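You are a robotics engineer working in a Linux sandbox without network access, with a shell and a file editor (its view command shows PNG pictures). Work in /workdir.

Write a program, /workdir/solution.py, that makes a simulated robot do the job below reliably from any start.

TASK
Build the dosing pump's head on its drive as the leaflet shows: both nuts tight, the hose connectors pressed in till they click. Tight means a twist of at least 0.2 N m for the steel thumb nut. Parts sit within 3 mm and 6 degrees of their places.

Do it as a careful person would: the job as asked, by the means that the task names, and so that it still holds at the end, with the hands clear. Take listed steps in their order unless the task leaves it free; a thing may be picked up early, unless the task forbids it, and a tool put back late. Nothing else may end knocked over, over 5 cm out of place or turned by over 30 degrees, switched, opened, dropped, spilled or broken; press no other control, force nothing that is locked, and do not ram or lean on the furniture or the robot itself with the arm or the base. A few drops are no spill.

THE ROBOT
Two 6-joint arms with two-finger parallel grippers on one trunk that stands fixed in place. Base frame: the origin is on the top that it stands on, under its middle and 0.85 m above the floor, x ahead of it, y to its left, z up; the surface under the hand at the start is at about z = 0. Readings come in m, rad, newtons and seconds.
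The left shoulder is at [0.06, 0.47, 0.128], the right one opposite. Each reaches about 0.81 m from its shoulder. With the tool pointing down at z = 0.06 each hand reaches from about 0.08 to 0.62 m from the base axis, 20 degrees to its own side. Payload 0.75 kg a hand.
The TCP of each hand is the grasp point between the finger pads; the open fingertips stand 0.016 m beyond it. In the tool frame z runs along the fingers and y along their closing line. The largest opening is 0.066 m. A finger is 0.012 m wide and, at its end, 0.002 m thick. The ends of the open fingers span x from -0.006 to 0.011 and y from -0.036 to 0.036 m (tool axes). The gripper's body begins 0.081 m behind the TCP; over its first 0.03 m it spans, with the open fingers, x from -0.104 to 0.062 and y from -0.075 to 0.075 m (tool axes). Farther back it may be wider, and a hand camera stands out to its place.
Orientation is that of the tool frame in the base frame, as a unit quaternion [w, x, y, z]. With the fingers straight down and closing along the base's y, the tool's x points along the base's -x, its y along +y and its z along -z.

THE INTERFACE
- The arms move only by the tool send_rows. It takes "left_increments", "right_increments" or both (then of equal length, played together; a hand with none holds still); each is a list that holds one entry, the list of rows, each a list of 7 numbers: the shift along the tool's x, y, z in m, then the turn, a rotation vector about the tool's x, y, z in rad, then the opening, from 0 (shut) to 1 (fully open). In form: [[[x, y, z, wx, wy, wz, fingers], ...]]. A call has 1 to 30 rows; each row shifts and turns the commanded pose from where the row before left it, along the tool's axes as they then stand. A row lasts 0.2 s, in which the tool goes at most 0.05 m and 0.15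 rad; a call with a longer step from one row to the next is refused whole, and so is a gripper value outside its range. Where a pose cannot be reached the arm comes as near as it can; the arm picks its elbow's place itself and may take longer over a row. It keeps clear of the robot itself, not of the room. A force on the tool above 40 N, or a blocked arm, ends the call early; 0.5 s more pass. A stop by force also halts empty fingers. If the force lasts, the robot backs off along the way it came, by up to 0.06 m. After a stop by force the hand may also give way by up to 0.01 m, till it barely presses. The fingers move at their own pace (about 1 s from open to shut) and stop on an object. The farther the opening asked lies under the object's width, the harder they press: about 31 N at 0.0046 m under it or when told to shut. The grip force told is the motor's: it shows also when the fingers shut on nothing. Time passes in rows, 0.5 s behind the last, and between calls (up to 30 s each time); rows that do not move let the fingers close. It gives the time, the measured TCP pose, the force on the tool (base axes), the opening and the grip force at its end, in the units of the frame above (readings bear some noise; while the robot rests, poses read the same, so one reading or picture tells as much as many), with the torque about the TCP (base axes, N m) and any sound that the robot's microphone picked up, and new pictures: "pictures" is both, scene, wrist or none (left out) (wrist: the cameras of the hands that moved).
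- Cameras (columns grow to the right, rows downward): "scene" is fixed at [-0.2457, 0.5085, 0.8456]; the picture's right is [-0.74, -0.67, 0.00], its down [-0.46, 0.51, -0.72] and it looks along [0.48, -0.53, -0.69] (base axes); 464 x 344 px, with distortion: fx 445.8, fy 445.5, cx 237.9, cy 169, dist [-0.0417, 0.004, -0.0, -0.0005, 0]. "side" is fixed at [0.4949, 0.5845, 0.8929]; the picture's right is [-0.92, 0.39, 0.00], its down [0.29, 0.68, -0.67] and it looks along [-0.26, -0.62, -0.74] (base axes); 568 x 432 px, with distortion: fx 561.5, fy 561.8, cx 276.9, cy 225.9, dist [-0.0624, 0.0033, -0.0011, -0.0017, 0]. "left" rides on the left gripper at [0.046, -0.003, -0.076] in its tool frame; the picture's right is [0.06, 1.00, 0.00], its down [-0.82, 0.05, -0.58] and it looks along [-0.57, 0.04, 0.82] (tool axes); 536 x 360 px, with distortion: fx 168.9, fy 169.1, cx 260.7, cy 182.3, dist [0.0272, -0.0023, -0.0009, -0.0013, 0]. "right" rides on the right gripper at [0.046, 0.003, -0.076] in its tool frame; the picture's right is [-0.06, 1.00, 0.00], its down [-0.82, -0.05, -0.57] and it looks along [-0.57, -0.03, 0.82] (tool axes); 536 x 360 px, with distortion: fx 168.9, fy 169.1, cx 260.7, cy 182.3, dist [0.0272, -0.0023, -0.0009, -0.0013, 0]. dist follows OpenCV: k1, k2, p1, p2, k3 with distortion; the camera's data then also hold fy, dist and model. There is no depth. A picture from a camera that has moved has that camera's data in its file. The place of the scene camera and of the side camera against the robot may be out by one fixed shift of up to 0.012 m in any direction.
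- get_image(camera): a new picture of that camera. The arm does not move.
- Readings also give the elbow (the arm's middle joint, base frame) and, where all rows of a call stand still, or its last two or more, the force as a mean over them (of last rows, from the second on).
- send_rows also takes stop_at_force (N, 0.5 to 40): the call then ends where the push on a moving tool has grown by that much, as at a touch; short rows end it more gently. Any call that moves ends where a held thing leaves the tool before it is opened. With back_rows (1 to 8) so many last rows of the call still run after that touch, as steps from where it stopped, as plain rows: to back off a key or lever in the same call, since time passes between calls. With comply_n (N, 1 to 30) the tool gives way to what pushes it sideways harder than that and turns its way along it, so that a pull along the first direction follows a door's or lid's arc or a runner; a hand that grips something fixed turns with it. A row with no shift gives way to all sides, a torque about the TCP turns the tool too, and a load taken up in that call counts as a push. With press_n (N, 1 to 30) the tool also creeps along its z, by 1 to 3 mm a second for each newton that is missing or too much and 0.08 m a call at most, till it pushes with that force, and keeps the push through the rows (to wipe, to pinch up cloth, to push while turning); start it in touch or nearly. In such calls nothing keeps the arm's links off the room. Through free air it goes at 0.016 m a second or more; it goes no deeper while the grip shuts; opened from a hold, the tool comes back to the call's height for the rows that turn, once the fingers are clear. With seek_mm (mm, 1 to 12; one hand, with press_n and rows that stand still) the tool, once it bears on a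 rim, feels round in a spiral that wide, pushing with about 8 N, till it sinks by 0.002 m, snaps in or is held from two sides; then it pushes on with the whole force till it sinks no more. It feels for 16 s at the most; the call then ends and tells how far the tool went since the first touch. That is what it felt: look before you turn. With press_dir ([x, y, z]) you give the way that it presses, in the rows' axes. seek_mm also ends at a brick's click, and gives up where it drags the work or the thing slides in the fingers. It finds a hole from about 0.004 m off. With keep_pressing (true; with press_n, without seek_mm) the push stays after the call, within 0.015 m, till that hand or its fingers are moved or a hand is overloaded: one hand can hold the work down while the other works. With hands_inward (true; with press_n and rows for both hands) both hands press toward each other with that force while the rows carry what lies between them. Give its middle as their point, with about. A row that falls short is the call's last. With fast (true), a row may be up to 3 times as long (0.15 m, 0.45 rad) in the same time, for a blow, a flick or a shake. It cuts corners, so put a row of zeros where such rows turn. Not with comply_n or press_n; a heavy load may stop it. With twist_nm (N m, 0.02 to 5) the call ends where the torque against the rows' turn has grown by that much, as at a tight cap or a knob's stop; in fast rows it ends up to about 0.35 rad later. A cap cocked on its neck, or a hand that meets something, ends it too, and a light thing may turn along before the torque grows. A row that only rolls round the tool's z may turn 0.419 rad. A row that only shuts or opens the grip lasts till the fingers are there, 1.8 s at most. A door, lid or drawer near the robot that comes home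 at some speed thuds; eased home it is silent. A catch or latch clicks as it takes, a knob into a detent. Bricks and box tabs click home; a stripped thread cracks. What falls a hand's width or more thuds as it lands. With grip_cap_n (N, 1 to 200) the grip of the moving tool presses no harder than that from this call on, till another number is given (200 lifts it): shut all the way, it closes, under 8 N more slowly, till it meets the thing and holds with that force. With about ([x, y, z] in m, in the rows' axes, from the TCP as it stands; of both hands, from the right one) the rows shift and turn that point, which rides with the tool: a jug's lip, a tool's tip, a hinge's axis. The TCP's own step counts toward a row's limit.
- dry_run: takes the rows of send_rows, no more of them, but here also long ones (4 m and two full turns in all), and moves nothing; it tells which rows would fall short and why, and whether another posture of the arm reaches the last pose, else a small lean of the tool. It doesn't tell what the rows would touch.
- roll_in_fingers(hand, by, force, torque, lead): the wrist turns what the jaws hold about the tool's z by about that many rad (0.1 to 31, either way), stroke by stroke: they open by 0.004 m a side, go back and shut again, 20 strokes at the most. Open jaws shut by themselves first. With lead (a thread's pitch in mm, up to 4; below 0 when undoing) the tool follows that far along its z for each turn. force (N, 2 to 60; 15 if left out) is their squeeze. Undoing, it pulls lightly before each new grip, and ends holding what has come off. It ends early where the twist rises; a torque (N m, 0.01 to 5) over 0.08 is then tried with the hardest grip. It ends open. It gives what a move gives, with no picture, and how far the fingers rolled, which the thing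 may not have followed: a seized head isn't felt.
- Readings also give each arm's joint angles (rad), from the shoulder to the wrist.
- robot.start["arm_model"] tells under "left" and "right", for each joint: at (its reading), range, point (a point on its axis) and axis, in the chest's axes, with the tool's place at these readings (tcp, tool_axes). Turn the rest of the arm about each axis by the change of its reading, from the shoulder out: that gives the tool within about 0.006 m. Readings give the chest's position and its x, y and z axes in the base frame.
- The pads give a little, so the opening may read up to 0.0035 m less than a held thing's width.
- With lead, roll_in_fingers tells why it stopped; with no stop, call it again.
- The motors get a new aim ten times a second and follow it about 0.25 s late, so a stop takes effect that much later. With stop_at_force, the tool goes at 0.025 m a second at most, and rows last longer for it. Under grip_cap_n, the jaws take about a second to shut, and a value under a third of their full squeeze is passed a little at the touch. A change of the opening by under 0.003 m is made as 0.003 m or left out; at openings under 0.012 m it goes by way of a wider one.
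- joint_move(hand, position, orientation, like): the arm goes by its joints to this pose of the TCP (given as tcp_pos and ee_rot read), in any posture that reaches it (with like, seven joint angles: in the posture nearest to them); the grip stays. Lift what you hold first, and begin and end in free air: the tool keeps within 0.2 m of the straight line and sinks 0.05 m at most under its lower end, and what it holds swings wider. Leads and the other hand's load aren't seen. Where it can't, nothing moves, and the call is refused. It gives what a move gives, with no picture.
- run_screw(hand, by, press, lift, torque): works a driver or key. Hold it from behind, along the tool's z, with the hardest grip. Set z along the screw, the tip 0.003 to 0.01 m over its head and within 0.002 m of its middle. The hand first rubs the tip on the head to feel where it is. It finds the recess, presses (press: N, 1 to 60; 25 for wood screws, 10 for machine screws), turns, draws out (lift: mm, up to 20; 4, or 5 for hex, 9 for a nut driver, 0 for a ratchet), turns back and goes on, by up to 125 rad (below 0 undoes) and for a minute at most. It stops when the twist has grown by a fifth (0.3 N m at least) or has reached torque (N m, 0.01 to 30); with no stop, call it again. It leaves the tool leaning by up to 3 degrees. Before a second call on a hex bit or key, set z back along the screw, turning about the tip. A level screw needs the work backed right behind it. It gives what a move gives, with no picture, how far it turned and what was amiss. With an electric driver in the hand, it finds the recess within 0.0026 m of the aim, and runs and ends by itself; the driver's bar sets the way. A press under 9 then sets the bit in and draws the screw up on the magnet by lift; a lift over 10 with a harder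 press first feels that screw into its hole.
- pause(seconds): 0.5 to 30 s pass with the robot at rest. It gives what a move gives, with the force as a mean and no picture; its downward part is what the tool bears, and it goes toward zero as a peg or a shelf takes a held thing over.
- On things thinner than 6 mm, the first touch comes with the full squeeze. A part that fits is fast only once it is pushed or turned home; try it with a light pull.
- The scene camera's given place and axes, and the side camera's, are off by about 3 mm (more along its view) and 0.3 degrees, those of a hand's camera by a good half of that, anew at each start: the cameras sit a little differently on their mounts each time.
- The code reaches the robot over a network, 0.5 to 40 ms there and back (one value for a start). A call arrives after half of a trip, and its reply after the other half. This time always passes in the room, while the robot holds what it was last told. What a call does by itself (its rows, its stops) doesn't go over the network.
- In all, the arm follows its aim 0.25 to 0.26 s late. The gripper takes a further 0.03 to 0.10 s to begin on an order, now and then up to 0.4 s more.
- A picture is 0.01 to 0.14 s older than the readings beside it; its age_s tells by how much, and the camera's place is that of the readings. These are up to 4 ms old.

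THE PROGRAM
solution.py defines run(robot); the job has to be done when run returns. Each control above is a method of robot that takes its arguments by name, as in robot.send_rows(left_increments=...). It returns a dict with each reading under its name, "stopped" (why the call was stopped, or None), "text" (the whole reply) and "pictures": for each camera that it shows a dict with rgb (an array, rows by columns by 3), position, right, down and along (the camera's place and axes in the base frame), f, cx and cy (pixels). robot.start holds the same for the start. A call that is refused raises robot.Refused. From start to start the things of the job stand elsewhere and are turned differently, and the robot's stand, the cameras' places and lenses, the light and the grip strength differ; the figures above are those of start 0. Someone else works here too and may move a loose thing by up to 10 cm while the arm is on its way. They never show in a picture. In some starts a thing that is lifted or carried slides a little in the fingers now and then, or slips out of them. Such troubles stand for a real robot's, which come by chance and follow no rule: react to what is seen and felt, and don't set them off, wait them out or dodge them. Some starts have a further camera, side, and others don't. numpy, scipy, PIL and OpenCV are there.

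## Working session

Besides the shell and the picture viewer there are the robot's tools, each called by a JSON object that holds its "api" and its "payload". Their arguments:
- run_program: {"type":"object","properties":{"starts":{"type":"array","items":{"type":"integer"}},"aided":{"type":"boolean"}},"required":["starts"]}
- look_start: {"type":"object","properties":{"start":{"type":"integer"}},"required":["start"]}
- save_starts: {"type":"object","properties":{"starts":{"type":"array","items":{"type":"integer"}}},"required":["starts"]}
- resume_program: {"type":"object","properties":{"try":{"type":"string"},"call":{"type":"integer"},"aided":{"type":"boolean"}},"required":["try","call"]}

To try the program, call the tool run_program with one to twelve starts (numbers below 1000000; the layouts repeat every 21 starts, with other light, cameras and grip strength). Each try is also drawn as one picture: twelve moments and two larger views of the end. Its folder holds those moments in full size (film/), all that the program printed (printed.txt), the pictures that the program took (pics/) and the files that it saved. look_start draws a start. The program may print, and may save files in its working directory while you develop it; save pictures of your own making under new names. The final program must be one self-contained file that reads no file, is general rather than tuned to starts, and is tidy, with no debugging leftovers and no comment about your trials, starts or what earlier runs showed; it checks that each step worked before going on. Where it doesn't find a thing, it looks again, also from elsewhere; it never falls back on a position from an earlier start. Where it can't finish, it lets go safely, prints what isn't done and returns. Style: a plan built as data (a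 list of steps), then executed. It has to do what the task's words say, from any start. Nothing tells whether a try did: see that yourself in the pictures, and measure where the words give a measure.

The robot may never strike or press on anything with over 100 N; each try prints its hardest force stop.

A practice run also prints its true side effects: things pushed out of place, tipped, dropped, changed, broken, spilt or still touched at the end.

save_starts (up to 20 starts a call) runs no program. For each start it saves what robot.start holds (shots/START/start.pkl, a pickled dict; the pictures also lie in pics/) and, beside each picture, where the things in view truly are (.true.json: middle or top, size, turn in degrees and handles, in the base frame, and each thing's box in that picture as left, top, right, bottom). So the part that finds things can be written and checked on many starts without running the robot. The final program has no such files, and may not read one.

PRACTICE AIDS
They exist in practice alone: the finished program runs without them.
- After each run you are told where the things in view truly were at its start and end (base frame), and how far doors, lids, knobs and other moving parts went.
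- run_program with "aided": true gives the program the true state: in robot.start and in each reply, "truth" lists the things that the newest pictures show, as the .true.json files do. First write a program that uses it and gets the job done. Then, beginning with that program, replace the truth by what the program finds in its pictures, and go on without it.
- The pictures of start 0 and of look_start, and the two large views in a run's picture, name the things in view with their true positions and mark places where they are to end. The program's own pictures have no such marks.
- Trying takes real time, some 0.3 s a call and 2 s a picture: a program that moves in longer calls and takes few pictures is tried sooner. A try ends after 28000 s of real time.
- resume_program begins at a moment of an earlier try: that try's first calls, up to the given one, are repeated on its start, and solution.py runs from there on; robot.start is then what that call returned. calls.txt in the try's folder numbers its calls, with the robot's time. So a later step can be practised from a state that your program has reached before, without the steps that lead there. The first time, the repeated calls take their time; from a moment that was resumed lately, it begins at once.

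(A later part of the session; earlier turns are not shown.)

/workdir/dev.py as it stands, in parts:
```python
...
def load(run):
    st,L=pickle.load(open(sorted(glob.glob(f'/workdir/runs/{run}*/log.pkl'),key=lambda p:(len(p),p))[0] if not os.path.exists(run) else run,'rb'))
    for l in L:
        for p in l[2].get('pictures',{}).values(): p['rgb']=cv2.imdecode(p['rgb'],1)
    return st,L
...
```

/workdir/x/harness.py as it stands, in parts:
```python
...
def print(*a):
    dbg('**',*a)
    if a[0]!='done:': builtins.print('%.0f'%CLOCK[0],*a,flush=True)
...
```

```bash
cd /workdir && cmp solution.py x/final_034.py && echo same && wc solution.py && ls runs | tail -15
```

```text
same
  2161  13421 105126 solution.py
033_start121
033_start122
033_start123
034_start210
034_start211
034_start213
034_start215
034_start216
034_start217
034_start220
034_start221
034_start222
034_start224
034_start229
034_start230
```

```bash
cd /workdir && cat s/70_job.py
```

```text
# ---------------------------------------------------------------------------------- the plan

@dataclass(frozen=True)
class Step:
    name: str
    action: str             # 'fit', 'tighten' or 'press'
    kind: str
    place: tuple            # of the part's origin when the step is done
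    yaws: tuple = ANY_YAW   # that the part may have there, in degrees
    depth: float = 0.0      # as for a seat
    drop: float = 0.0
    lean: float = STEEPEST
    on_rotor: bool = False  # whether the place turns with the rotor


QUARTERS = (0, 90, 180, 270)
PLAN = [
    Step('rotor on the shaft', 'fit', 'rotor', (0, 0, 75.4), QUARTERS, depth=38, on_rotor=True),
    *(Step(f'roller {n} on its pin', 'fit', 'roller', (*pin, 88.3), depth=25.2, drop=14, lean=32 * DEG, on_rotor=True)
      for n, pin in enumerate(PINS, 1)),
    Step('disc on the pins', 'fit', 'disc', (0, 0, 101.2), QUARTERS, depth=12.2, on_rotor=True),
    Step('cassette on the studs', 'fit', 'cassette', (0, 0, DRIVE_TOP), (0,), depth=56),
    Step('cover on the studs', 'fit', 'cover', (0, 0, 109), (0, 180), depth=17),
    *(step for n, stud in enumerate(STUDS, 1) for step in (
        Step(f'nut {n} on its stud', 'fit', 'nut', (*stud, 129.3), depth=4.7, lean=17 * DEG),
        Step(f'nut {n} tight', 'tighten', 'nut', (*stud, 122.7), depth=11.3))),
    *(Step(f'connector {n} pressed in', 'press', 'connector', (*port, 117.3), depth=10, lean=8 * DEG)
      for n, port in enumerate(PORTS, 1)),
]

# Where each hand looks over the table from: x, y and the tool's pitch in degrees.
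SURVEY = {'left': [(20, 195, 0), (105, 215, 0), (-80, 195, 0), (-90, 80, 0), (-165, 230, -20)],
          'right': [(20, -175, 0), (-90, -25, 0), (15, -5, 0), (90, -15, 0), (110, -160, 0), (90, -300, 0),
                    (-30, -320, 0), (-90, -200, 0), (-175, -220, -25), (-170, -90, -25)]}
PARKED = {'left': pose((330, 440, 270), facing(0)), 'right': pose((330, -440, 270), facing(0))}     # base frame
# The tops of mounted parts, on which a part that has slipped may come to lie.
TOPS = {'rotor': 79.8, 'disc': 105.6, 'cassette': 109.0, 'cover': 115.0}

# How a part may have slid in the fingers: how far down, how far along the pads, and how far it has turned.
SLIDES = [(0, 0, 0), (3, 0, 0), (7, 0, 0), (-3, 0, 0), (0, 3, 0), (0, -3, 0), (1, 0, .2), (1, 0, -.2)]
TAPS = 16           # how often a part is tried on its seat
BEARING = 9.5       # an upward force on the tool, in N, that is more than the joints' friction
HOME = 2.2          # a part that is no higher over its place than this is all the way down
TIGHT = .2          # the least twist of a tight nut, in N m
STROKE = 2.85       # how far the wrist rolls either way
FREE_STROKES = 6    # that a nut takes at least before it bears on the cover
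NUT_OPENING = 42    # leaves room for the fingers to go round the nut
SETBACKS = 12       # how often steps may fail before the job is given up


@dataclass
class Load:
    """A part in the fingers."""
    arm: Arm
    part: Part
    handle: Handle
    hold: np.ndarray        # the part's pose in the tool frame
    source: np.ndarray      # the tool's pose when it was gripped
    aloft: bool = False     # whether it would fall if it were let go


class Job:
    def __init__(self, robot):
        self.robot = robot
        self.calibration = Calibration(robot.start)
        self.arms = {hand: Arm(robot, hand, self.calibration) for hand in HANDS}
        self.leaflet = pose((140, 50, 0), LEANING_BACK)     # until it has been seen
        self.loose, self.refuted, self.shunned, self.clicked, self.done = [], [], [], [], []
        self.drive, self.rotor_yaw, self.load, self.stances = np.eye(4), 0.0, None, []
        self.surveys, self.surveyed, self.unchecked = 0, False, []

    # What is where

    @property
    def to_do(self):
        return [step for step in PLAN if step not in self.done]

    def home(self, step):
        return self.drive @ pose(R=turn(self.rotor_yaw * step.on_rotor * Z)) @ pose(step.place)

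    def mounted(self, on_rotor=(False, True)):
        """The parts that are in their final places."""
        return [(SHAPES[step.kind], self.home(step)) for step in self.done
                if step.on_rotor in on_rotor and step is final(step)]

    @property
    def head(self):
        return Group([(DRIVE, self.drive)] + self.mounted([False]))

    @property
    def landmarks(self):
        return Group(FIXTURES.bodies + [(DRIVE, self.drive)] + self.mounted())

    def seat(self, step):
        holder = Group(self.mounted([True])) if step.on_rotor and self.done else self.head
        return Seat(turned_poses(step.kind, self.home(step), step.yaws), step.depth, step.drop, step.lean, holder)

    def bodies(self, but=None):
        return [(ROOM, self.calibration.base), (TABLE, np.eye(4))] + self.blockers(but)

    def blockers(self, but=None):
        loose = [part.body for part in self.loose if part is not but]
        return self.landmarks.bodies + [(LEAFLET, self.leaflet)] + loose

    # Seeing

    def offset_of(self, group, views, play, turn_play):
        """Fits the move, within some play, that takes bodies from where they are taken to be to where they are seen."""
        shapes = [shape for shape, _ in group.bodies]
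        blockers = [body for body in self.blockers() if body[0] not in shapes]
        prior = spread([play, play, .3], [.002, .002, turn_play])
        reaches = [r for r in (13, 9, 6) if r < 2 * play] + [4, 2.5, 1.5]
        pivot = apply(group.bodies[0][1], shapes[0].skin.mean(0))
        fit = fit_shape(group, np.eye(4), views, prior, reaches, blockers, pivot)
        self.note = f'holder {fit.score:.2f}/{fit.count} {fit.T[:3, 3].round(1)} {heading(fit.T[:3, 0]) / DEG:.1f}'  #D
        return fit

    def look(self, arm, holder=None, shot=None):
        """A view from the hand's camera; with a holder, places in it count from where that really is."""
        if self.load:
            self.load.part.T = arm.tool @ self.load.hold
        shot, blockers = shot or arm.shoot(), [part.body for part in self.loose]
        view = self.calibration.locate(shot, self.landmarks, blockers, bool(self.load), learn=not self.load)
        self.note = ''  #D
        if holder and (offset := self.offset_of(holder, [view], 1.5, .03)).firm:
            view.anchor(offset.T)
        view.note = self.note  #D
        return view

    def look_at_head(self, arm, step):
        """A view of the head from the empty hand, which also shows whether the drive has been pushed."""
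        shot = arm.shoot()
        self.follow_drive([shot], step)
        return self.look(arm, self.head, shot)

    def follow_drive(self, shots, step):
        """The drive stands loose: notes where it is now, and tells how far it has been pushed."""
        heads = self.head, Group(self.head.bodies + [(SHAPES[step.kind], self.home(step))])
        views = [self.calibration.locate(shot, FIXTURES, heads[1].bodies, learn=False) for shot in shots]
        views = nearest(views, self.drive, 5)
        offset = max((self.offset_of(head, views, 4, .05) for head in heads), key=lambda fit: fit.merit)
        if not offset.firm and len(views) > 1:
            offset = find_drive(heads, views[:3])
        if not offset.firm:
            raise Failed('the drive is not where it was')
        moved = offset.T @ self.drive
        dbg('   drive', *[view.score for view in views], f'{offset.score:.2f}/{offset.count}', moved[:2, 3], heading(moved[:3, 0]) / DEG)  #D
        way = length(twist_to(self.drive, moved) * [1, 1, 0, 0, 0, 50])
        if way > .8 and any(view.located for view in views):
            self.drive = pose((*moved[:2, 3], 0), turn(heading(moved[:3, 0]) * Z))
        return way

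    def follow_rotor(self, view):
        """The rotor has some play on its shaft: notes how it is turned."""
        offset = self.offset_of(Group(self.mounted([True])), [view], .5, .05)
        if offset.firm:
            self.rotor_yaw += heading(offset.T[:3, 0])
        dbg('rotor', self.note, self.rotor_yaw / DEG)  #D

    def set_up(self):
        """Finds the station, and each camera's true place on its hand."""
        for camera in ('scene', 'side', 'scene'):
            if camera in self.robot.start['pictures']:
                fit = find_station(self.robot.get_image(camera=camera)['pictures'][camera])
                if fit.score > SEEN:
                    break
        else:
            raise Failed('the drive is nowhere to be seen')
        self.calibration.set_station(fit.T[:3, 3], heading(fit.T[:3, 0]))
        self.unchecked = [hand for hand in HANDS
                          if not self.calibration.check_mount(hand, self.robot.start['pictures'][hand])]
        dbg('station', fit.score, fit.T[:3, 3], self.unchecked)  #D

    def survey(self):
        """Looks over the whole table, each time from other angles, and notes what is where."""
        shots, yaw = [], (0, .3, -.3)[self.surveys % 3]
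        self.surveys += 1
        for hand, places in SURVEY.items():
            arm = self.arms[hand]
            for x, y, pitch in places:
                goal = pose((x, y, 200), facing(yaw, pitch * DEG))
                if arm.solve(goal) is not None:
                    self.travel(arm, goal, FULL_OPENING)
                    shots.append(arm.shoot())
                    if hand in self.unchecked and self.calibration.check_mount(hand, shots[-1].picture):
                        self.unchecked.remove(hand)
        step, self.loose = self.to_do[0], []
        if self.surveys > 1:
            with suppress(Failed):
                self.follow_drive(shots, step)
        for _ in range(3):
            for hand in HANDS:
                self.calibration.settle([shot for shot in shots if shot.hand == hand], self.landmarks)
            if self.follow_drive(shots, step) < 1.5:
                break
        maybe = SHAPES[step.kind], self.home(step)
        views = [self.calibration.locate(shot, self.landmarks, [maybe], learn=False) for shot in shots]
        dbg('survey', *[view.score for view in views], self.unchecked)  #D
        leaflet = find_leaflet(views[::2])
        dbg('leaflet', leaflet.score, leaflet.count, leaflet.T[:3, 3])  #D
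        if leaflet.score > SEEN:
            self.leaflet = leaflet.T
        self.review(step, views)
        self.find_loose([view for view in views if view.located])
        self.surveyed = True
        truth(self)  #D

    def review(self, step, views):
        """Notes what has become of a step that may have been broken off."""
        part = self.seated(step, views)
        if step.action == 'tighten':
            if not part:
                self.done.remove(PLAN[PLAN.index(step) - 1])
        elif part and self.is_home(part, step):
            self.done.append(step)
        elif part:
            self.loose.append(part)

    def find_loose(self, views):
        """Finds the parts that are still needed: in the block's holes, on the table, on the drive or the block."""
        def missing(parts):
            kinds = [step.kind for step in self.to_do if step.action != 'tighten']
            for kind in (part.kind for part in parts if part.merit > SURE):
                if kind in kinds:
                    kinds.remove(kind)
            return kinds

        if 'connector' in missing(self.loose):
            self.loose += filter(None, (self.standing('connector', seat, views, seat.poses[0][2, 3])
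                                        for seat in stops('connector', False)))
        wanted = missing(self.loose)
        found = find_parts(views, wanted, WORK_AREA, self.blockers(), self.refuted)
        floors = [(self.drive[:2, 3], 85, z) for z in [DRIVE_TOP] + [TOPS[s.kind] for s in self.done if s.kind in TOPS]]
        for middle, size, z in floors + [(np.mean(BLOCK_HOLES, 0), 55, BLOCK_TOP)]:
            area, fixed = (middle - size, middle + size), self.blockers() + [p.body for p in found if p.merit > SURE]
            found += find_parts(views, missing(self.loose + found), area, fixed, self.refuted, z)
        for part in sorted(found, key=lambda part: -part.merit):
            if part.kind in wanted:
                wanted.remove(part.kind)
                self.loose.append(part)

    def standing(self, kind, seat, views, height):
        """The part that stands on the seat, whether down at the height that it should have or not; or None."""
        fits = [fit_shape(SHAPES[kind], shifted(seat.poses[0], z * Z), nearest(views, seat.poses[0], 4),
                          spread([.8, .8, 3], [.02, .02, .05]), (4, 2.5, 1.5), self.blockers())
                for z in np.arange(0, seat.depth + 2, 4)]
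        fit = max(fits, key=lambda fit: fit.score + .05 * (fit.T[2, 3] - height < HOME))
        dbg('on seat', kind, *[f'{f.score:.2f}/{f.count}@{f.T[2, 3]:.1f}' for f in fits[:5]], fit.T[:3, 3], angle(fit.T[:3, 2], Z) / DEG)  #D
        part = Part(kind, fit.T)
        return part if fit.score > SEEN and fit.count > 15 and seat.holds(part) else None

    def seated(self, step, views):
        """The step's part, if it is on its seat. A roller is known by its hiding the blue rotor round the pin."""
        if step.kind != 'roller':
            return self.standing(step.kind, self.seat(final(step)), views, step.place[2])
        around = np.arange(16) * np.pi / 8
        ring = apply(self.home(step), np.c_[5.5 * np.cos(around), 5.5 * np.sin(around), np.full(16, -7.5)])
        blue = np.concatenate([view.tints(ring, 'blue')[view.shows(ring, self.blockers())]
                               for view in nearest(views, self.home(step), 4)])
        dbg('on pin', len(blue), (blue > .38).mean())  #D
        return Part(step.kind, self.home(step)) if len(blue) > 2 and (blue > .38).mean() < .2 else None

    def is_home(self, part, step):
        """Whether a part that is on its seat is all the way down. A connector tells that by its click."""
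        if step.action == 'press':
            return step in self.clicked
        return part.place[2] - step.place[2] < HOME and part.tilt < 5 * DEG

    def refit(self, part, view, play):
        """Fits a loose part anew, given play mm of doubt about its place; tells whether it was seen."""
        tilt = .04 if part.tilt > .05 else .015
        others = LOOKALIKES.get(part.kind, []) * (play > 2 and (part.kind != 'connector' or part.lying))
        fits = [fit_shape(part.shape, T, [view], spread([play, play, .6], [tilt, tilt, play / 30]),
                          [r for r in (10, 6) if r < 3 * play] + [4, 2.5, 1.5], self.blockers(part))
                for T in [part.T] + [part.T @ other for other in others]]
        fit = max(fits, key=lambda fit: fit.score + .1 * (fit is fits[0]))
        dbg('   refit', view.score, *[f'{f.score:.2f}/{f.count}' for f in fits], twist_to(part.T, fit.T)[:3], twist_to(part.T, fit.T)[3:] / DEG)  #D
        if fit.seen:
            part.T = fit.T
        return fit.seen

    def see_load(self, holder=None, first=False):
        """Finds where the held part is now; it may have slid down in the fingers, or turned between them."""
< truncated lines 286-363 >
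            dbg('   grip miss', miss, arm.reading('force')[2], true_of(self, part, part.T))  #D
            if length(miss * [.7, .5, 1]) < 1.2:
                break
            held_up = miss[2] > 2 and arm.reading('force')[2] > BEARING     # a finger stands on something
            back = 8 * (held_up and not back)
        if length(miss) > 6:
            raise Failed(f'the hand does not get to the {part.kind}')
        arm.set_fingers(0)
        dbg('   gripped', arm.opening, arm.reading('grasp_force'))  #D
        hold = inverse(view.tool) @ part.T
        hold[1, 3] -= apply(hold, np.array(handle.centre, float))[1]        # the fingers centre what they grip
        self.load = Load(arm, part, handle, hold, arm.tool)
        if not -2.5 < arm.opening + 1 - handle.width < 2.5 + handle.skew / 3:
            self.refuted.append(Part(part.kind, part.T))
            raise Failed(f'the fingers did not close on the {part.kind}')
        return True

    def search_near(self, part, view):
        """Looks round the place where the part was expected."""
        area = part.place[:2] - 110, part.place[:2] + 110
        found = find_parts([view], [part.kind], area, self.blockers(part), [])
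        if not found or found[0].merit < SURE:
            raise Failed(f'the {part.kind} is not where it was')
        part.T = found[0].T

    def lift(self):
        """Lifts the gripped part clear of what is round it."""
        arm, height = self.load.arm, self.load.part.place[2]
        self.load.aloft = True
        arm.go(shifted(arm.tool, (max(STUD_TOP + 14 - height, 30) if height > 60 else 30) * Z), 15)
        self.see_load(first=True)

    def shift(self, transfer):
        """Lays a part that is gripped askew on its stop, and looks how it has come to lie."""
        arm, part, put = transfer.arm, self.load.part, transfer.goal @ transfer.grip
        self.load.aloft = True
        arm.go(shifted(arm.tool, 30 * Z), 15)
        self.travel(arm, shifted(put, HOVER * Z), then=shifted(put, 10 * Z))
        arm.go(nudged(arm.tool, twist_to(self.look(arm).tool, put)), 5, touching=True)
        self.let_go(arm, transfer.handle.opening)
        part.T = transfer.goal
        self.search_near(part, self.look(arm))

    def line_up(self, goal, holder):
        """Brings the held part to a stand a little over the goal pose."""
        arm, part, over = self.load.arm, self.load.part, shifted(goal, 4 * Z)
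        for _ in range(3):
            room = clearances(arm, arm.line(self.tool_for(goal))[-1], arm.opening, self.bodies(part)).min()
            if room < 0: dbg('   room', room)  #D
            if room < -3:
                raise Failed(f'the {part.kind} has shifted in the fingers so that the hand has no room')
            arm.go(self.tool_for(over), 10)
            self.see_load(holder)
            miss = twist_to(arm.tool, self.tool_for(over))
            if length((over - part.T)[:2, 3]) < .8 and length(miss[3:]) < 1.5 * DEG:
                break

    def tap(self, mouth, holder):
        """Lets the held part down on a seat's mouth, no harder than need be, and tells how far it sinks in."""
        arm, touch = self.load.arm, self.tool_for(mouth)
        for depth in (3, 5.2, 7.5):
            arm.go(shifted(touch, -depth * Z), 4, touching=True)
            dbg('    stage', depth, arm.reading('force'), (arm.tool - touch)[:3, 3])  #D
            if arm.reading('force')[2] > BEARING:
                break
        self.see_load(holder)
        return mouth[2, 3] - self.load.part.place[2]

    def enter(self, transfer):
        """Carries the held part over its seat and taps until it goes in."""
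        arm, seat, goal, part, misses = transfer.arm, transfer.seat, transfer.goal, self.load.part, []
        over = shifted(goal, (seat.depth + HOVER) * Z) @ transfer.grip
        self.travel(arm, over, then=shifted(over, (12 - HOVER) * Z))
        self.see_load(seat.holder)
        while len(misses) < TAPS:
            aim = likeliest_aim(misses, over[:2, :3] @ SIGHT)
            mouth = shifted(goal, (*aim, seat.depth))
            self.line_up(mouth, seat.holder)
            if not seat.depth:
                return
            sunk = self.tap(mouth, seat.holder)
            dbg('   tap', aim, 'sunk', sunk, 'off', (self.load.part.T - goal)[:2, 3], transfer.arm.reading('force'))  #D
            if sunk > min(3, 2 + seat.depth / 25) and seat.holds(part):
                return
            misses.append((part.T - goal)[:2, 3])
            arm.go(shifted(arm.tool, 9 * Z), 10)
            self.see_load(seat.holder)
        raise Failed(f'the {part.kind} does not go onto its seat')

    def let_down(self, transfer):
        """Lets the held part down the rest of its way, or till it bears on something just short of that."""
        arm, seat, part = transfer.arm, transfer.seat, self.load.part
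        for beyond in (0, 2, 5, 8):
            arm.go(self.tool_for(shifted(transfer.goal, (seat.drop - beyond) * Z)), 10, touching=True)
            self.see_load(seat.holder)
            above = part.place[2] - transfer.goal[2, 3] - seat.drop
            if above < 1.5 or above < 5 and (beyond == 8 or arm.reading('force')[2] > BEARING):
                return
        raise Failed(f'the {part.kind} sticks on its way down')

    def press_home(self, transfer):
        """Presses the held connector down, harder and harder, until it clicks."""
        arm, part, correction = transfer.arm, self.load.part, np.zeros(3)
        self.load.aloft = False
        for force in (6, 12, 17, 21, 24, 27, 30, 33):
            arm.press(self.tool_for(pose(np.r_[transfer.goal[:2, 3], part.place[2]] + correction)), force)
            dbg('   press', force, extra(arm.reply), arm.reading('force'))  #D
            if 'snap' in arm.reply['text'] or 'click' in arm.reply['text']:
                return
            self.see_load(transfer.seat.holder)
            correction[:2] -= .6 * (part.T - transfer.goal)[:2, 3]
        if part.place[2] > transfer.goal[2, 3] + 1:
            raise Failed('the connector does not click')

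    def let_go(self, arm, opening):
        """Takes the push off what is held, opens the fingers and draws them up."""
        self.load = None
        if arm.reading('force')[2] > BEARING:
            arm.press(arm.tool, 0)
        arm.asked_opening = opening
        arm.press(arm.tool, 0)
        arm.go(shifted(arm.tool, 40 * Z), 15)

    # The steps

    def mount(self, step):
        """Takes a part of the step's kind to its seat, by way of stops if one grip won't do."""
        for _ in range(10):
            seat = self.seat(step)
            part, route = self.choose(step.kind, seat)
            transfer = route[0]
            dbg('== route', step.name, part.place, [(t.arm.hand, round(t.cost, 1), t.goal[:3, 3].round().tolist(), round(angle((t.goal @ t.grip)[:3, 2], -Z) / DEG)) for t in route], 'dry', DRY[0])  #D
            self.stances = [part.T @ transfer.grip, transfer.goal @ transfer.grip]
            if not self.take(part, transfer):
                continue
            if transfer.handle.skew:
                self.shift(transfer)
                continue
            pressing = transfer.seat is seat and step.action == 'press'
            if not (pressing and seat.holds(part)):
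                self.lift()
                self.enter(transfer)
            if pressing:
                self.press_home(transfer)
                self.clicked.append(step)
            else:
                self.let_down(transfer)
            self.let_go(transfer.arm, transfer.handle.opening)
            view = self.look(transfer.arm, self.head if transfer.seat is seat else transfer.seat.holder)
            if transfer.seat is seat:
                self.loose.remove(part)
                return self.check(step, view)
            upright = swing(part.T[:3, 2], transfer.goal[:3, 2]) @ part.T[:3, :3]
            part.T = pose(np.r_[part.place[:2], transfer.goal[2, 3]], upright)
            self.refit(part, view, 2)
        raise Failed(f'the {step.kind} could not be brought to its seat')

    def check(self, step, view):
        """Ticks the step off if the view shows its part in its place."""
        part = self.seated(step, [view])
        if not (part and self.is_home(part, step)):
            raise Failed(f'the {step.kind} does not sit in its place')
        self.done.append(step)
        if step.on_rotor:
            self.follow_rotor(view)

    def choose(self, kind, seat):
        """The loose part of this kind that is easiest to bring to the seat, with its route."""
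        best = None, None
        for part in sorted((part for part in self.loose if part.kind == kind),
                           key=lambda part: (part.merit < SURE, part.place[2] < 60, abs(np.sin(part.tilt)))):
            if best[0] and part.merit < SURE:
                break
            route = Planner(self.arms.values(), self.bodies(part), self.shunned).route(part, seat)
            if route_cost(route) < route_cost(best[1]):
                best = part, route
            if route_cost(route) < EASY + HANDLING:
                break
        if not best[0]:
            raise Failed(f'no {kind} was found that a hand can bring to its seat')
        return best

    def tighten(self, step):
        """Screws a nut down in long strokes, then wrings it in short ones until it takes the full twist."""
        arm, bearing, twists = self.arms['right'], False, []
        self.travel(arm, shifted(self.nut_grip(arm, step, -STROKE), APPROACH * Z), NUT_OPENING)
        for stroke in range(20):
            self.grip_nut(arm, step)
            if bearing:
                twists.append(self.wring(arm))
                bearing = twists[-1] > TIGHT / 2
            else:
                arm.roll(STROKE - arm.spin, .4 if stroke < FREE_STROKES else .21, twist_nm=.7 * TIGHT)
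                bearing = bool(arm.reply['stopped'])
            dbg('   stroke', stroke, arm.spin, arm.opening, arm.reading('wrist_torque'), arm.reading('force'), bearing)  #D
            self.let_go(arm, NUT_OPENING)
            if is_tight(twists):
                return self.check(step, self.look_at_head(arm, step))
            if not bearing or arm.spin > STROKE - .5:
                arm.roll(-STROKE - arm.spin, .4)
        raise Failed('the nut does not get tight')

    def nut_grip(self, arm, step, spin):
        return arm.rolled(pose(self.home(step)[:3, 3] + 14.8 * Z, facing(0)), spin)

    def grip_nut(self, arm, step):
        """Brings the hand down on the nut's middle, grips it and leans on it lightly, so that the thread takes."""
        spin = np.clip(arm.spin, -STROKE, STROKE)
        for moves_left in range(5, -1, -1):
            view = self.look_at_head(arm, step)
            miss = twist_to(view.tool, self.nut_grip(arm, step, spin))
            dbg('   centre', view.score, view.note, miss[:3], self.drive[:2, 3], heading(self.drive[:3, 0]) / DEG)  #D
            if not moves_left or length(miss[:2]) < 1.3 and abs(miss[2]) < 1.8:
                break
            arm.go(nudged(arm.tool, miss), 15)
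        arm.set_fingers(0)
        if abs(arm.opening + 1 - HANDLES['nut'].width) > 2.5:
            raise Failed('the fingers did not close on the nut')
        arm.press(arm.tool, 3)

    def wring(self, arm):
        """Turns the gripped nut on a little, and tells the twist that it holds against that."""
        twists = []
        while len(twists) < 3 and (len(twists) < 2 or arm.opening > HANDLES['nut'].width - 2):
            arm.roll(.14, .04)
            twists.append(-np.array(arm.reading('wrist_torque')) @ arm.tool[:3, 2])
        dbg('   wring', *twists, arm.lag[5])  #D
        return np.mean(twists[-2:])

    def put_back(self, load):
        """Takes a part that is held aloft back to where it was picked up."""
        arm = load.arm
        if length((arm.tool - load.source)[:2, 3]) > 15:
            with suppress(Failed):
                if load.part.place[2] < STUD_TOP + 14:
                    self.lift()
            if arm.opening > 4:
                self.travel(arm, shifted(load.source, APPROACH * Z))
        if arm.opening > 4:
            arm.go(load.source, 10, touching=True)

    def recover(self):
        """After a setback: puts back what is held aloft, and draws the hands up."""
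        self.shunned, self.stances = self.shunned + self.stances, []
        for _ in range(3):
            with suppress(Failed):
                if self.load and self.load.aloft and self.load.arm.opening > 4:
                    self.put_back(self.load)
                break
        self.load = None
        for arm in self.arms.values():
            with suppress(Failed):
                if arm.tool[2, 3] < 190:
                    self.let_go(arm, arm.asked_opening or arm.opening + 10)
                if arm.tool[2, 3] < 100:
                    arm.go(shifted(arm.tool, 40 * Z), 15)

    def work(self):
        self.set_up()
        setbacks = 0
        while self.to_do:
            step = self.to_do[0]
            try:
                if self.surveyed:
                    (self.tighten if step.action == 'tighten' else self.mount)(step)
                    self.stances = []
                    print('done:', step.name)
                else:
                    self.survey()
                checkpoint(self)  #D
            except Failed as setback:
                print('setback:', setback)
                setbacks, self.surveyed = setbacks + 1, False
                self.recover()
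                if setbacks > SETBACKS:
                    raise


def final(step):
    """The last step that deals with the same part."""
    return [other for other in PLAN if (other.kind, other.place[:2]) == (step.kind, step.place[:2])][-1]


def nearest(views, T, count):
    return sorted(views, key=lambda view: length(view.eye - T[:3, 3]))[:count]


def likeliest_aim(misses, sight):
    """Where to tap next, beside the seat's middle, after taps that missed; the camera errs most along its sight."""
    aims = np.array(list(product(np.linspace(-3.6, 3.6, 19), repeat=2)))
    doubt = .9 ** 2 * np.eye(2) + 1.3 ** 2 * np.outer(sight, sight)
    chance = np.exp(-(aims @ np.linalg.inv(doubt) * aims).sum(1) / 2)
    for miss in misses:
        chance *= 1 - .55 * np.exp(-((aims - miss) ** 2).sum(1))
    return aims[chance.argmax()]


def is_tight(twists):
    """The joint's friction reads as twist too, so it takes two wrings well over the mark, or many just over it."""
    return sum(twist > 1.3 * TIGHT for twist in twists) >= 2 or len(twists) >= 5 and np.mean(twists[-3:]) > 1.1 * TIGHT


def run(robot):
    job = Job(robot)
    try:
        job.work()
    except Failed as reason:
        print('given up:', reason)
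    for step in job.to_do:
        print('not done:', step.name)
    for arm in job.arms.values():
        with suppress(Failed):
            job.park(arm)
```

```bash
cd /workdir && cat v.sh; for s in 210 211 220; do echo == $s; cat runs/034_start$s/printed.txt; ls runs/034_start$s runs/034_start$s/film; ls runs/034_start$s/pics | wc -l; done; head -60 runs/034_start210/calls.txt | cut -c1-160
```

```text
#!/bin/bash
# v.sh run from to : compact dbg lines between two call numbers
awk -v a=$2 -v b=$3 '{n=substr($1,2)+0; if(n>=a&&n<=b)print}' runs/$1/dbg.txt | grep -v "settle\|survey\|leaflet\|== state\|MISSED" | sed -E 's/np.float64\(([0-9.]+)\)/\1/g; s/\.0([],])/\1/g; s/ +/ /g; s/\[ /[/g; s/; the commanded.*//; s/vis-read \[[^]]*\]//; s/holder ([0-9.]+\/[0-9]+) \[[^]]*\] [-0-9.]+/h\1/' | cut -c1-${4:-200}
== 210
done: rotor on the shaft
done: roller 1 on its pin
done: roller 2 on its pin
done: roller 3 on its pin
done: roller 4 on its pin
done: disc on the pins
done: cassette on the studs
done: cover on the studs
done: nut 1 on its stud
done: nut 1 tight
done: nut 2 on its stud
done: nut 2 tight
done: connector 1 pressed in
done: connector 2 pressed in
runs/034_start210:
calls.txt
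film
film.png
pics
printed.txt
solution.py

runs/034_start210/film:
00_0s.png
01_19s.png
02_74s.png
03_104s.png
04_171s.png
05_229s.png
06_308s.png
07_381s.png
08_473s.png
09_588s.png
10_731s.png
11_879s.png
448
== 211
done: rotor on the shaft
done: roller 1 on its pin
done: roller 2 on its pin
done: roller 3 on its pin
done: roller 4 on its pin
done: disc on the pins
done: cassette on the studs
done: cover on the studs
done: nut 1 on its stud
done: nut 1 tight
done: nut 2 on its stud
done: nut 2 tight
done: connector 1 pressed in
done: connector 2 pressed in
runs/034_start211:
calls.txt
film
film.png
pics
printed.txt
solution.py

runs/034_start211/film:
00_0s.png
01_18s.png
02_71s.png
03_113s.png
04_145s.png
05_190s.png
06_243s.png
07_305s.png
08_381s.png
09_529s.png
10_654s.png
11_775s.png
440
== 220
done: rotor on the shaft
setback: the roller is not where it was
done: roller 1 on its pin
done: roller 2 on its pin
done: roller 3 on its pin
done: roller 4 on its pin
done: disc on the pins
done: cassette on the studs
done: cover on the studs
done: nut 1 on its stud
done: nut 1 tight
done: nut 2 on its stud
done: nut 2 tight
done: connector 1 pressed in
done: connector 2 pressed in
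runs/034_start220:
calls.txt
film
film.png
pics
printed.txt
solution.py

runs/034_start220/film:
00_0s.png
01_19s.png
02_79s.png
03_108s.png
04_187s.png
05_237s.png
06_326s.png
07_404s.png
08_558s.png
09_692s.png
10_895s.png
11_950s.png
538
1 0.1 s get_image
2 2.7 s send_rows
3 6.2 s send_rows
4 6.2 s get_image
5 8.0 s send_rows
6 8.0 s get_image
7 10.2 s send_rows
8 10.2 s get_image
9 12.0 s send_rows
10 12.0 s get_image
11 14.0 s send_rows
12 14.0 s get_image
13 16.8 s send_rows
14 18.8 s send_rows
15 18.8 s get_image
16 20.8 s send_rows
17 20.8 s get_image
18 22.4 s send_rows
19 22.4 s get_image
20 24.0 s send_rows
21 24.0 s get_image
22 26.0 s send_rows
23 26.0 s get_image
24 27.8 s send_rows
25 27.8 s get_image
26 29.4 s send_rows
27 29.4 s get_image
28 31.0 s send_rows
29 31.0 s get_image
30 32.7 s send_rows
31 32.8 s get_image
32 34.3 s send_rows
33 34.3 s get_image
34 67.9 s send_rows
35 67.9 s get_image
36 69.4 s send_rows
37 69.4 s get_image
38 70.4 s send_rows
39 70.4 s get_image
40 71.4 s send_rows
41 71.4 s get_image
42 72.4 s send_rows
43 72.4 s get_image
44 74.2 s send_rows
45 75.5 s send_rows
46 75.5 s get_image
47 79.1 s send_rows
48 79.1 s get_image
49 80.3 s send_rows
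50 80.3 s get_image
51 81.3 s send_rows
52 81.3 s get_image
53 82.3 s send_rows
54 82.4 s get_image
55 83.6 s send_rows
56 84.5 s send_rows
57 85.4 s send_rows
58 85.5 s get_image
59 87.2 s send_rows
60 87.3 s get_image
```

```bash
cd /workdir && ls runs/034_start210/pics | head -8; cat t15.py; python3 - <<'E'
import json,glob
f=sorted(glob.glob('/workdir/runs/034_start210/pics/*.json'))[60]
print(f, open(f).read()[:900])
E
```

```text
000_left.json
000_left.png
000_right.json
000_right.png
000_scene.json
000_scene.png
000_side.json
000_side.png
"""t15.py run:idx[,idx..] ... -> v/a.png crops"""
from dev import *
import dev
opt={a.split('=')[0]:eval(a.split('=')[1]) for a in sys.argv[1:] if '=' in a}
crop=opt.get('crop',(170,150,370,330)); s=opt.get('s',2.2); ims=[]
for a in sys.argv[1:]:
    if '=' in a: continue
    run,idx=a.split(':'); st,L=load(run)
    for i in map(int,idx.split(',')):
        while not L[i-1][2].get('pictures'): i-=1
        im=list(L[i-1][2]['pictures'].values())[0]['rgb'][::-1,::-1,::-1]
        if crop: im=im[crop[1]:crop[3],crop[0]:crop[2]]
        im=cv2.resize(im,None,fx=s,fy=s,interpolation=cv2.INTER_CUBIC); cv2.putText(im,f'{run[-7:]} {i}',(4,14),0,.5,(0,255,255),1); ims.append(im)
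sheet(ims,'v/a.png',opt.get('cols',3),1,rot=False)
/workdir/runs/034_start210/pics/115_right.json {"position": [0.5468, -0.2802, 0.1087], "right": [0.9071, 0.4204, -0.021], "down": [0.4051, -0.858, 0.3159], "along": [0.1148, -0.2951, -0.9485], "f": 168.9, "cx": 260.7, "cy": 182.3, "fy": 169.1, "dist": [0.0272, -0.0023, -0.0009, -0.0013, 0], "model": "radial", "age_s": 0.028}
```

View /workdir/runs/034_start210/film.png

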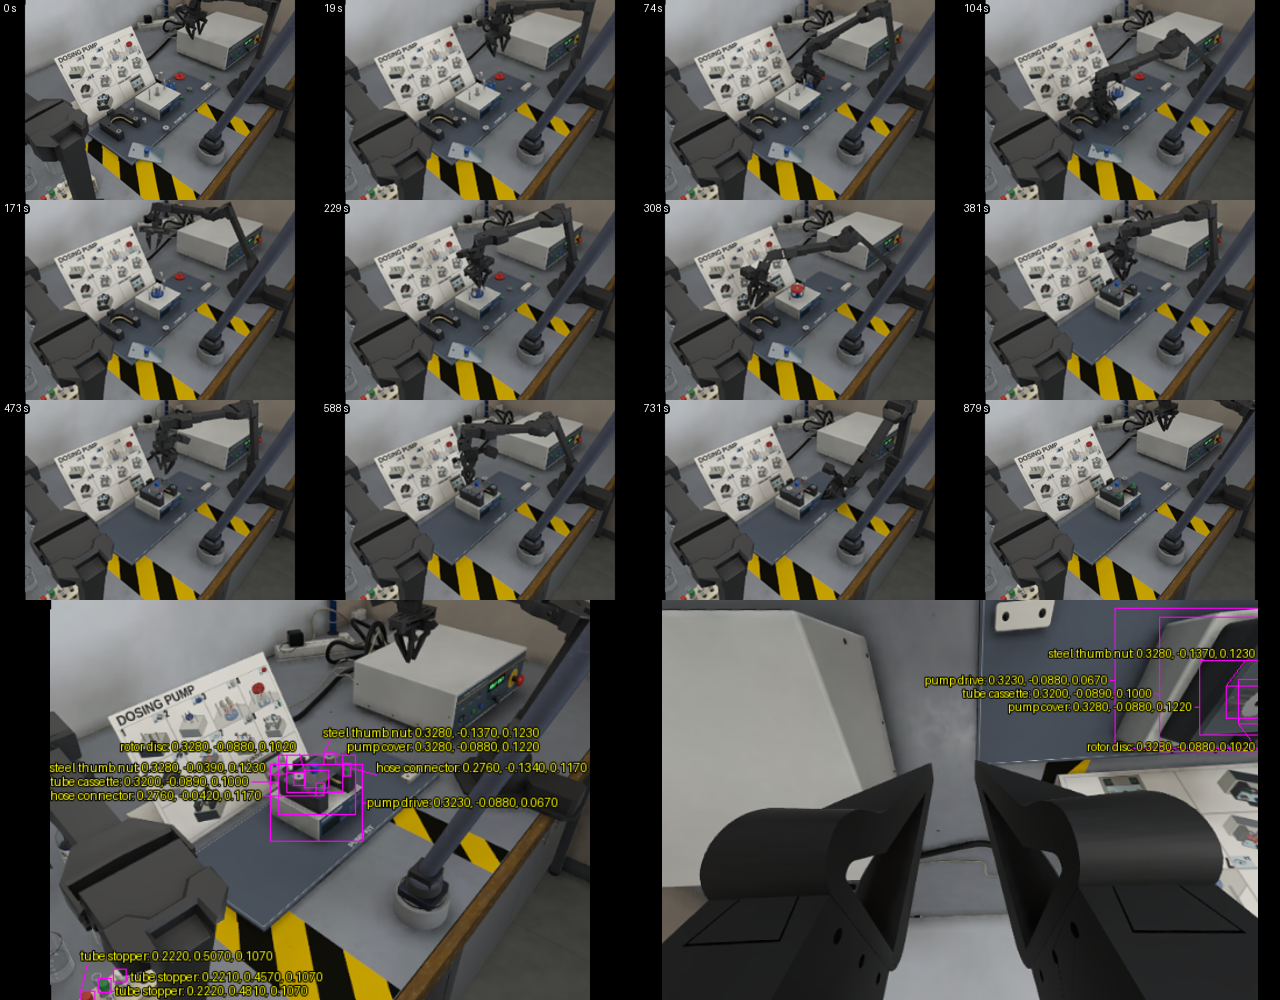

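```bash
cd /workdir && cat > t40.py <<'E'
"""t40.py run... : crops round the shaft from wrist pictures with the empty hand near the rotor (final-build runs)"""
import sys,glob,json,re,numpy as np,cv2
rows=[]
for run in sys.argv[1:]:
    fs=sorted(glob.glob(f'runs/{run}/pics/*_right.json')+glob.glob(f'runs/{run}/pics/*_left.json'),key=lambda f:int(f.split('/')[-1].split('_')[0]))
    out=[]
    for f in fs:
        im=cv2.imread(f[:-5]+'.png'); c=json.load(open(f))
        hsv=cv2.cvtColor(im,cv2.COLOR_BGR2HSV)
        red=(((hsv[...,0]<6)|(hsv[...,0]>172))&(hsv[...,1]>140)&(hsv[...,2]>60))
        blue=((hsv[...,0]>103)&(hsv[...,0]<125)&(hsv[...,1]>150)&(hsv[...,2]>50))
        out.append((f,red[60:260,150:380].sum(),blue[60:260,150:380].sum(),c['position'][2]))
    # first picture with the disc in the hand
    k=next(i for i,o in enumerate(out) if i>40 and o[1]>1500)
    before=[i for i in range(k) if out[i][2]>150][-1]
    after=[i for i in range(k,min(k+25,len(out))) if out[i][2]>30 and out[i][1]>300]
    ims=[]
    for i in [before]+[after[0],after[-1]]:
        im=cv2.imread(out[i][0][:-5]+'.png')[::-1,::-1][110:330,160:380]
        im=cv2.resize(im,None,fx=1.9,fy=1.9,interpolation=cv2.INTER_CUBIC); cv2.putText(im,run[-8:]+' '+out[i][0].split('/')[-1][:-5],(4,14),0,.5,(0,255,255),1); ims.append(im)
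    rows.append(np.hstack(ims))
cv2.imwrite('v/a.png',np.vstack(rows))
E
python3 t40.py 034_start210 034_start211 034_start220
```

```text
Traceback (most recent call last):
  File "/workdir/t40.py", line 18, in <module>
    for i in [before]+[after[0],after[-1]]:
                       ~~~~~^^^
IndexError: list index out of range
```

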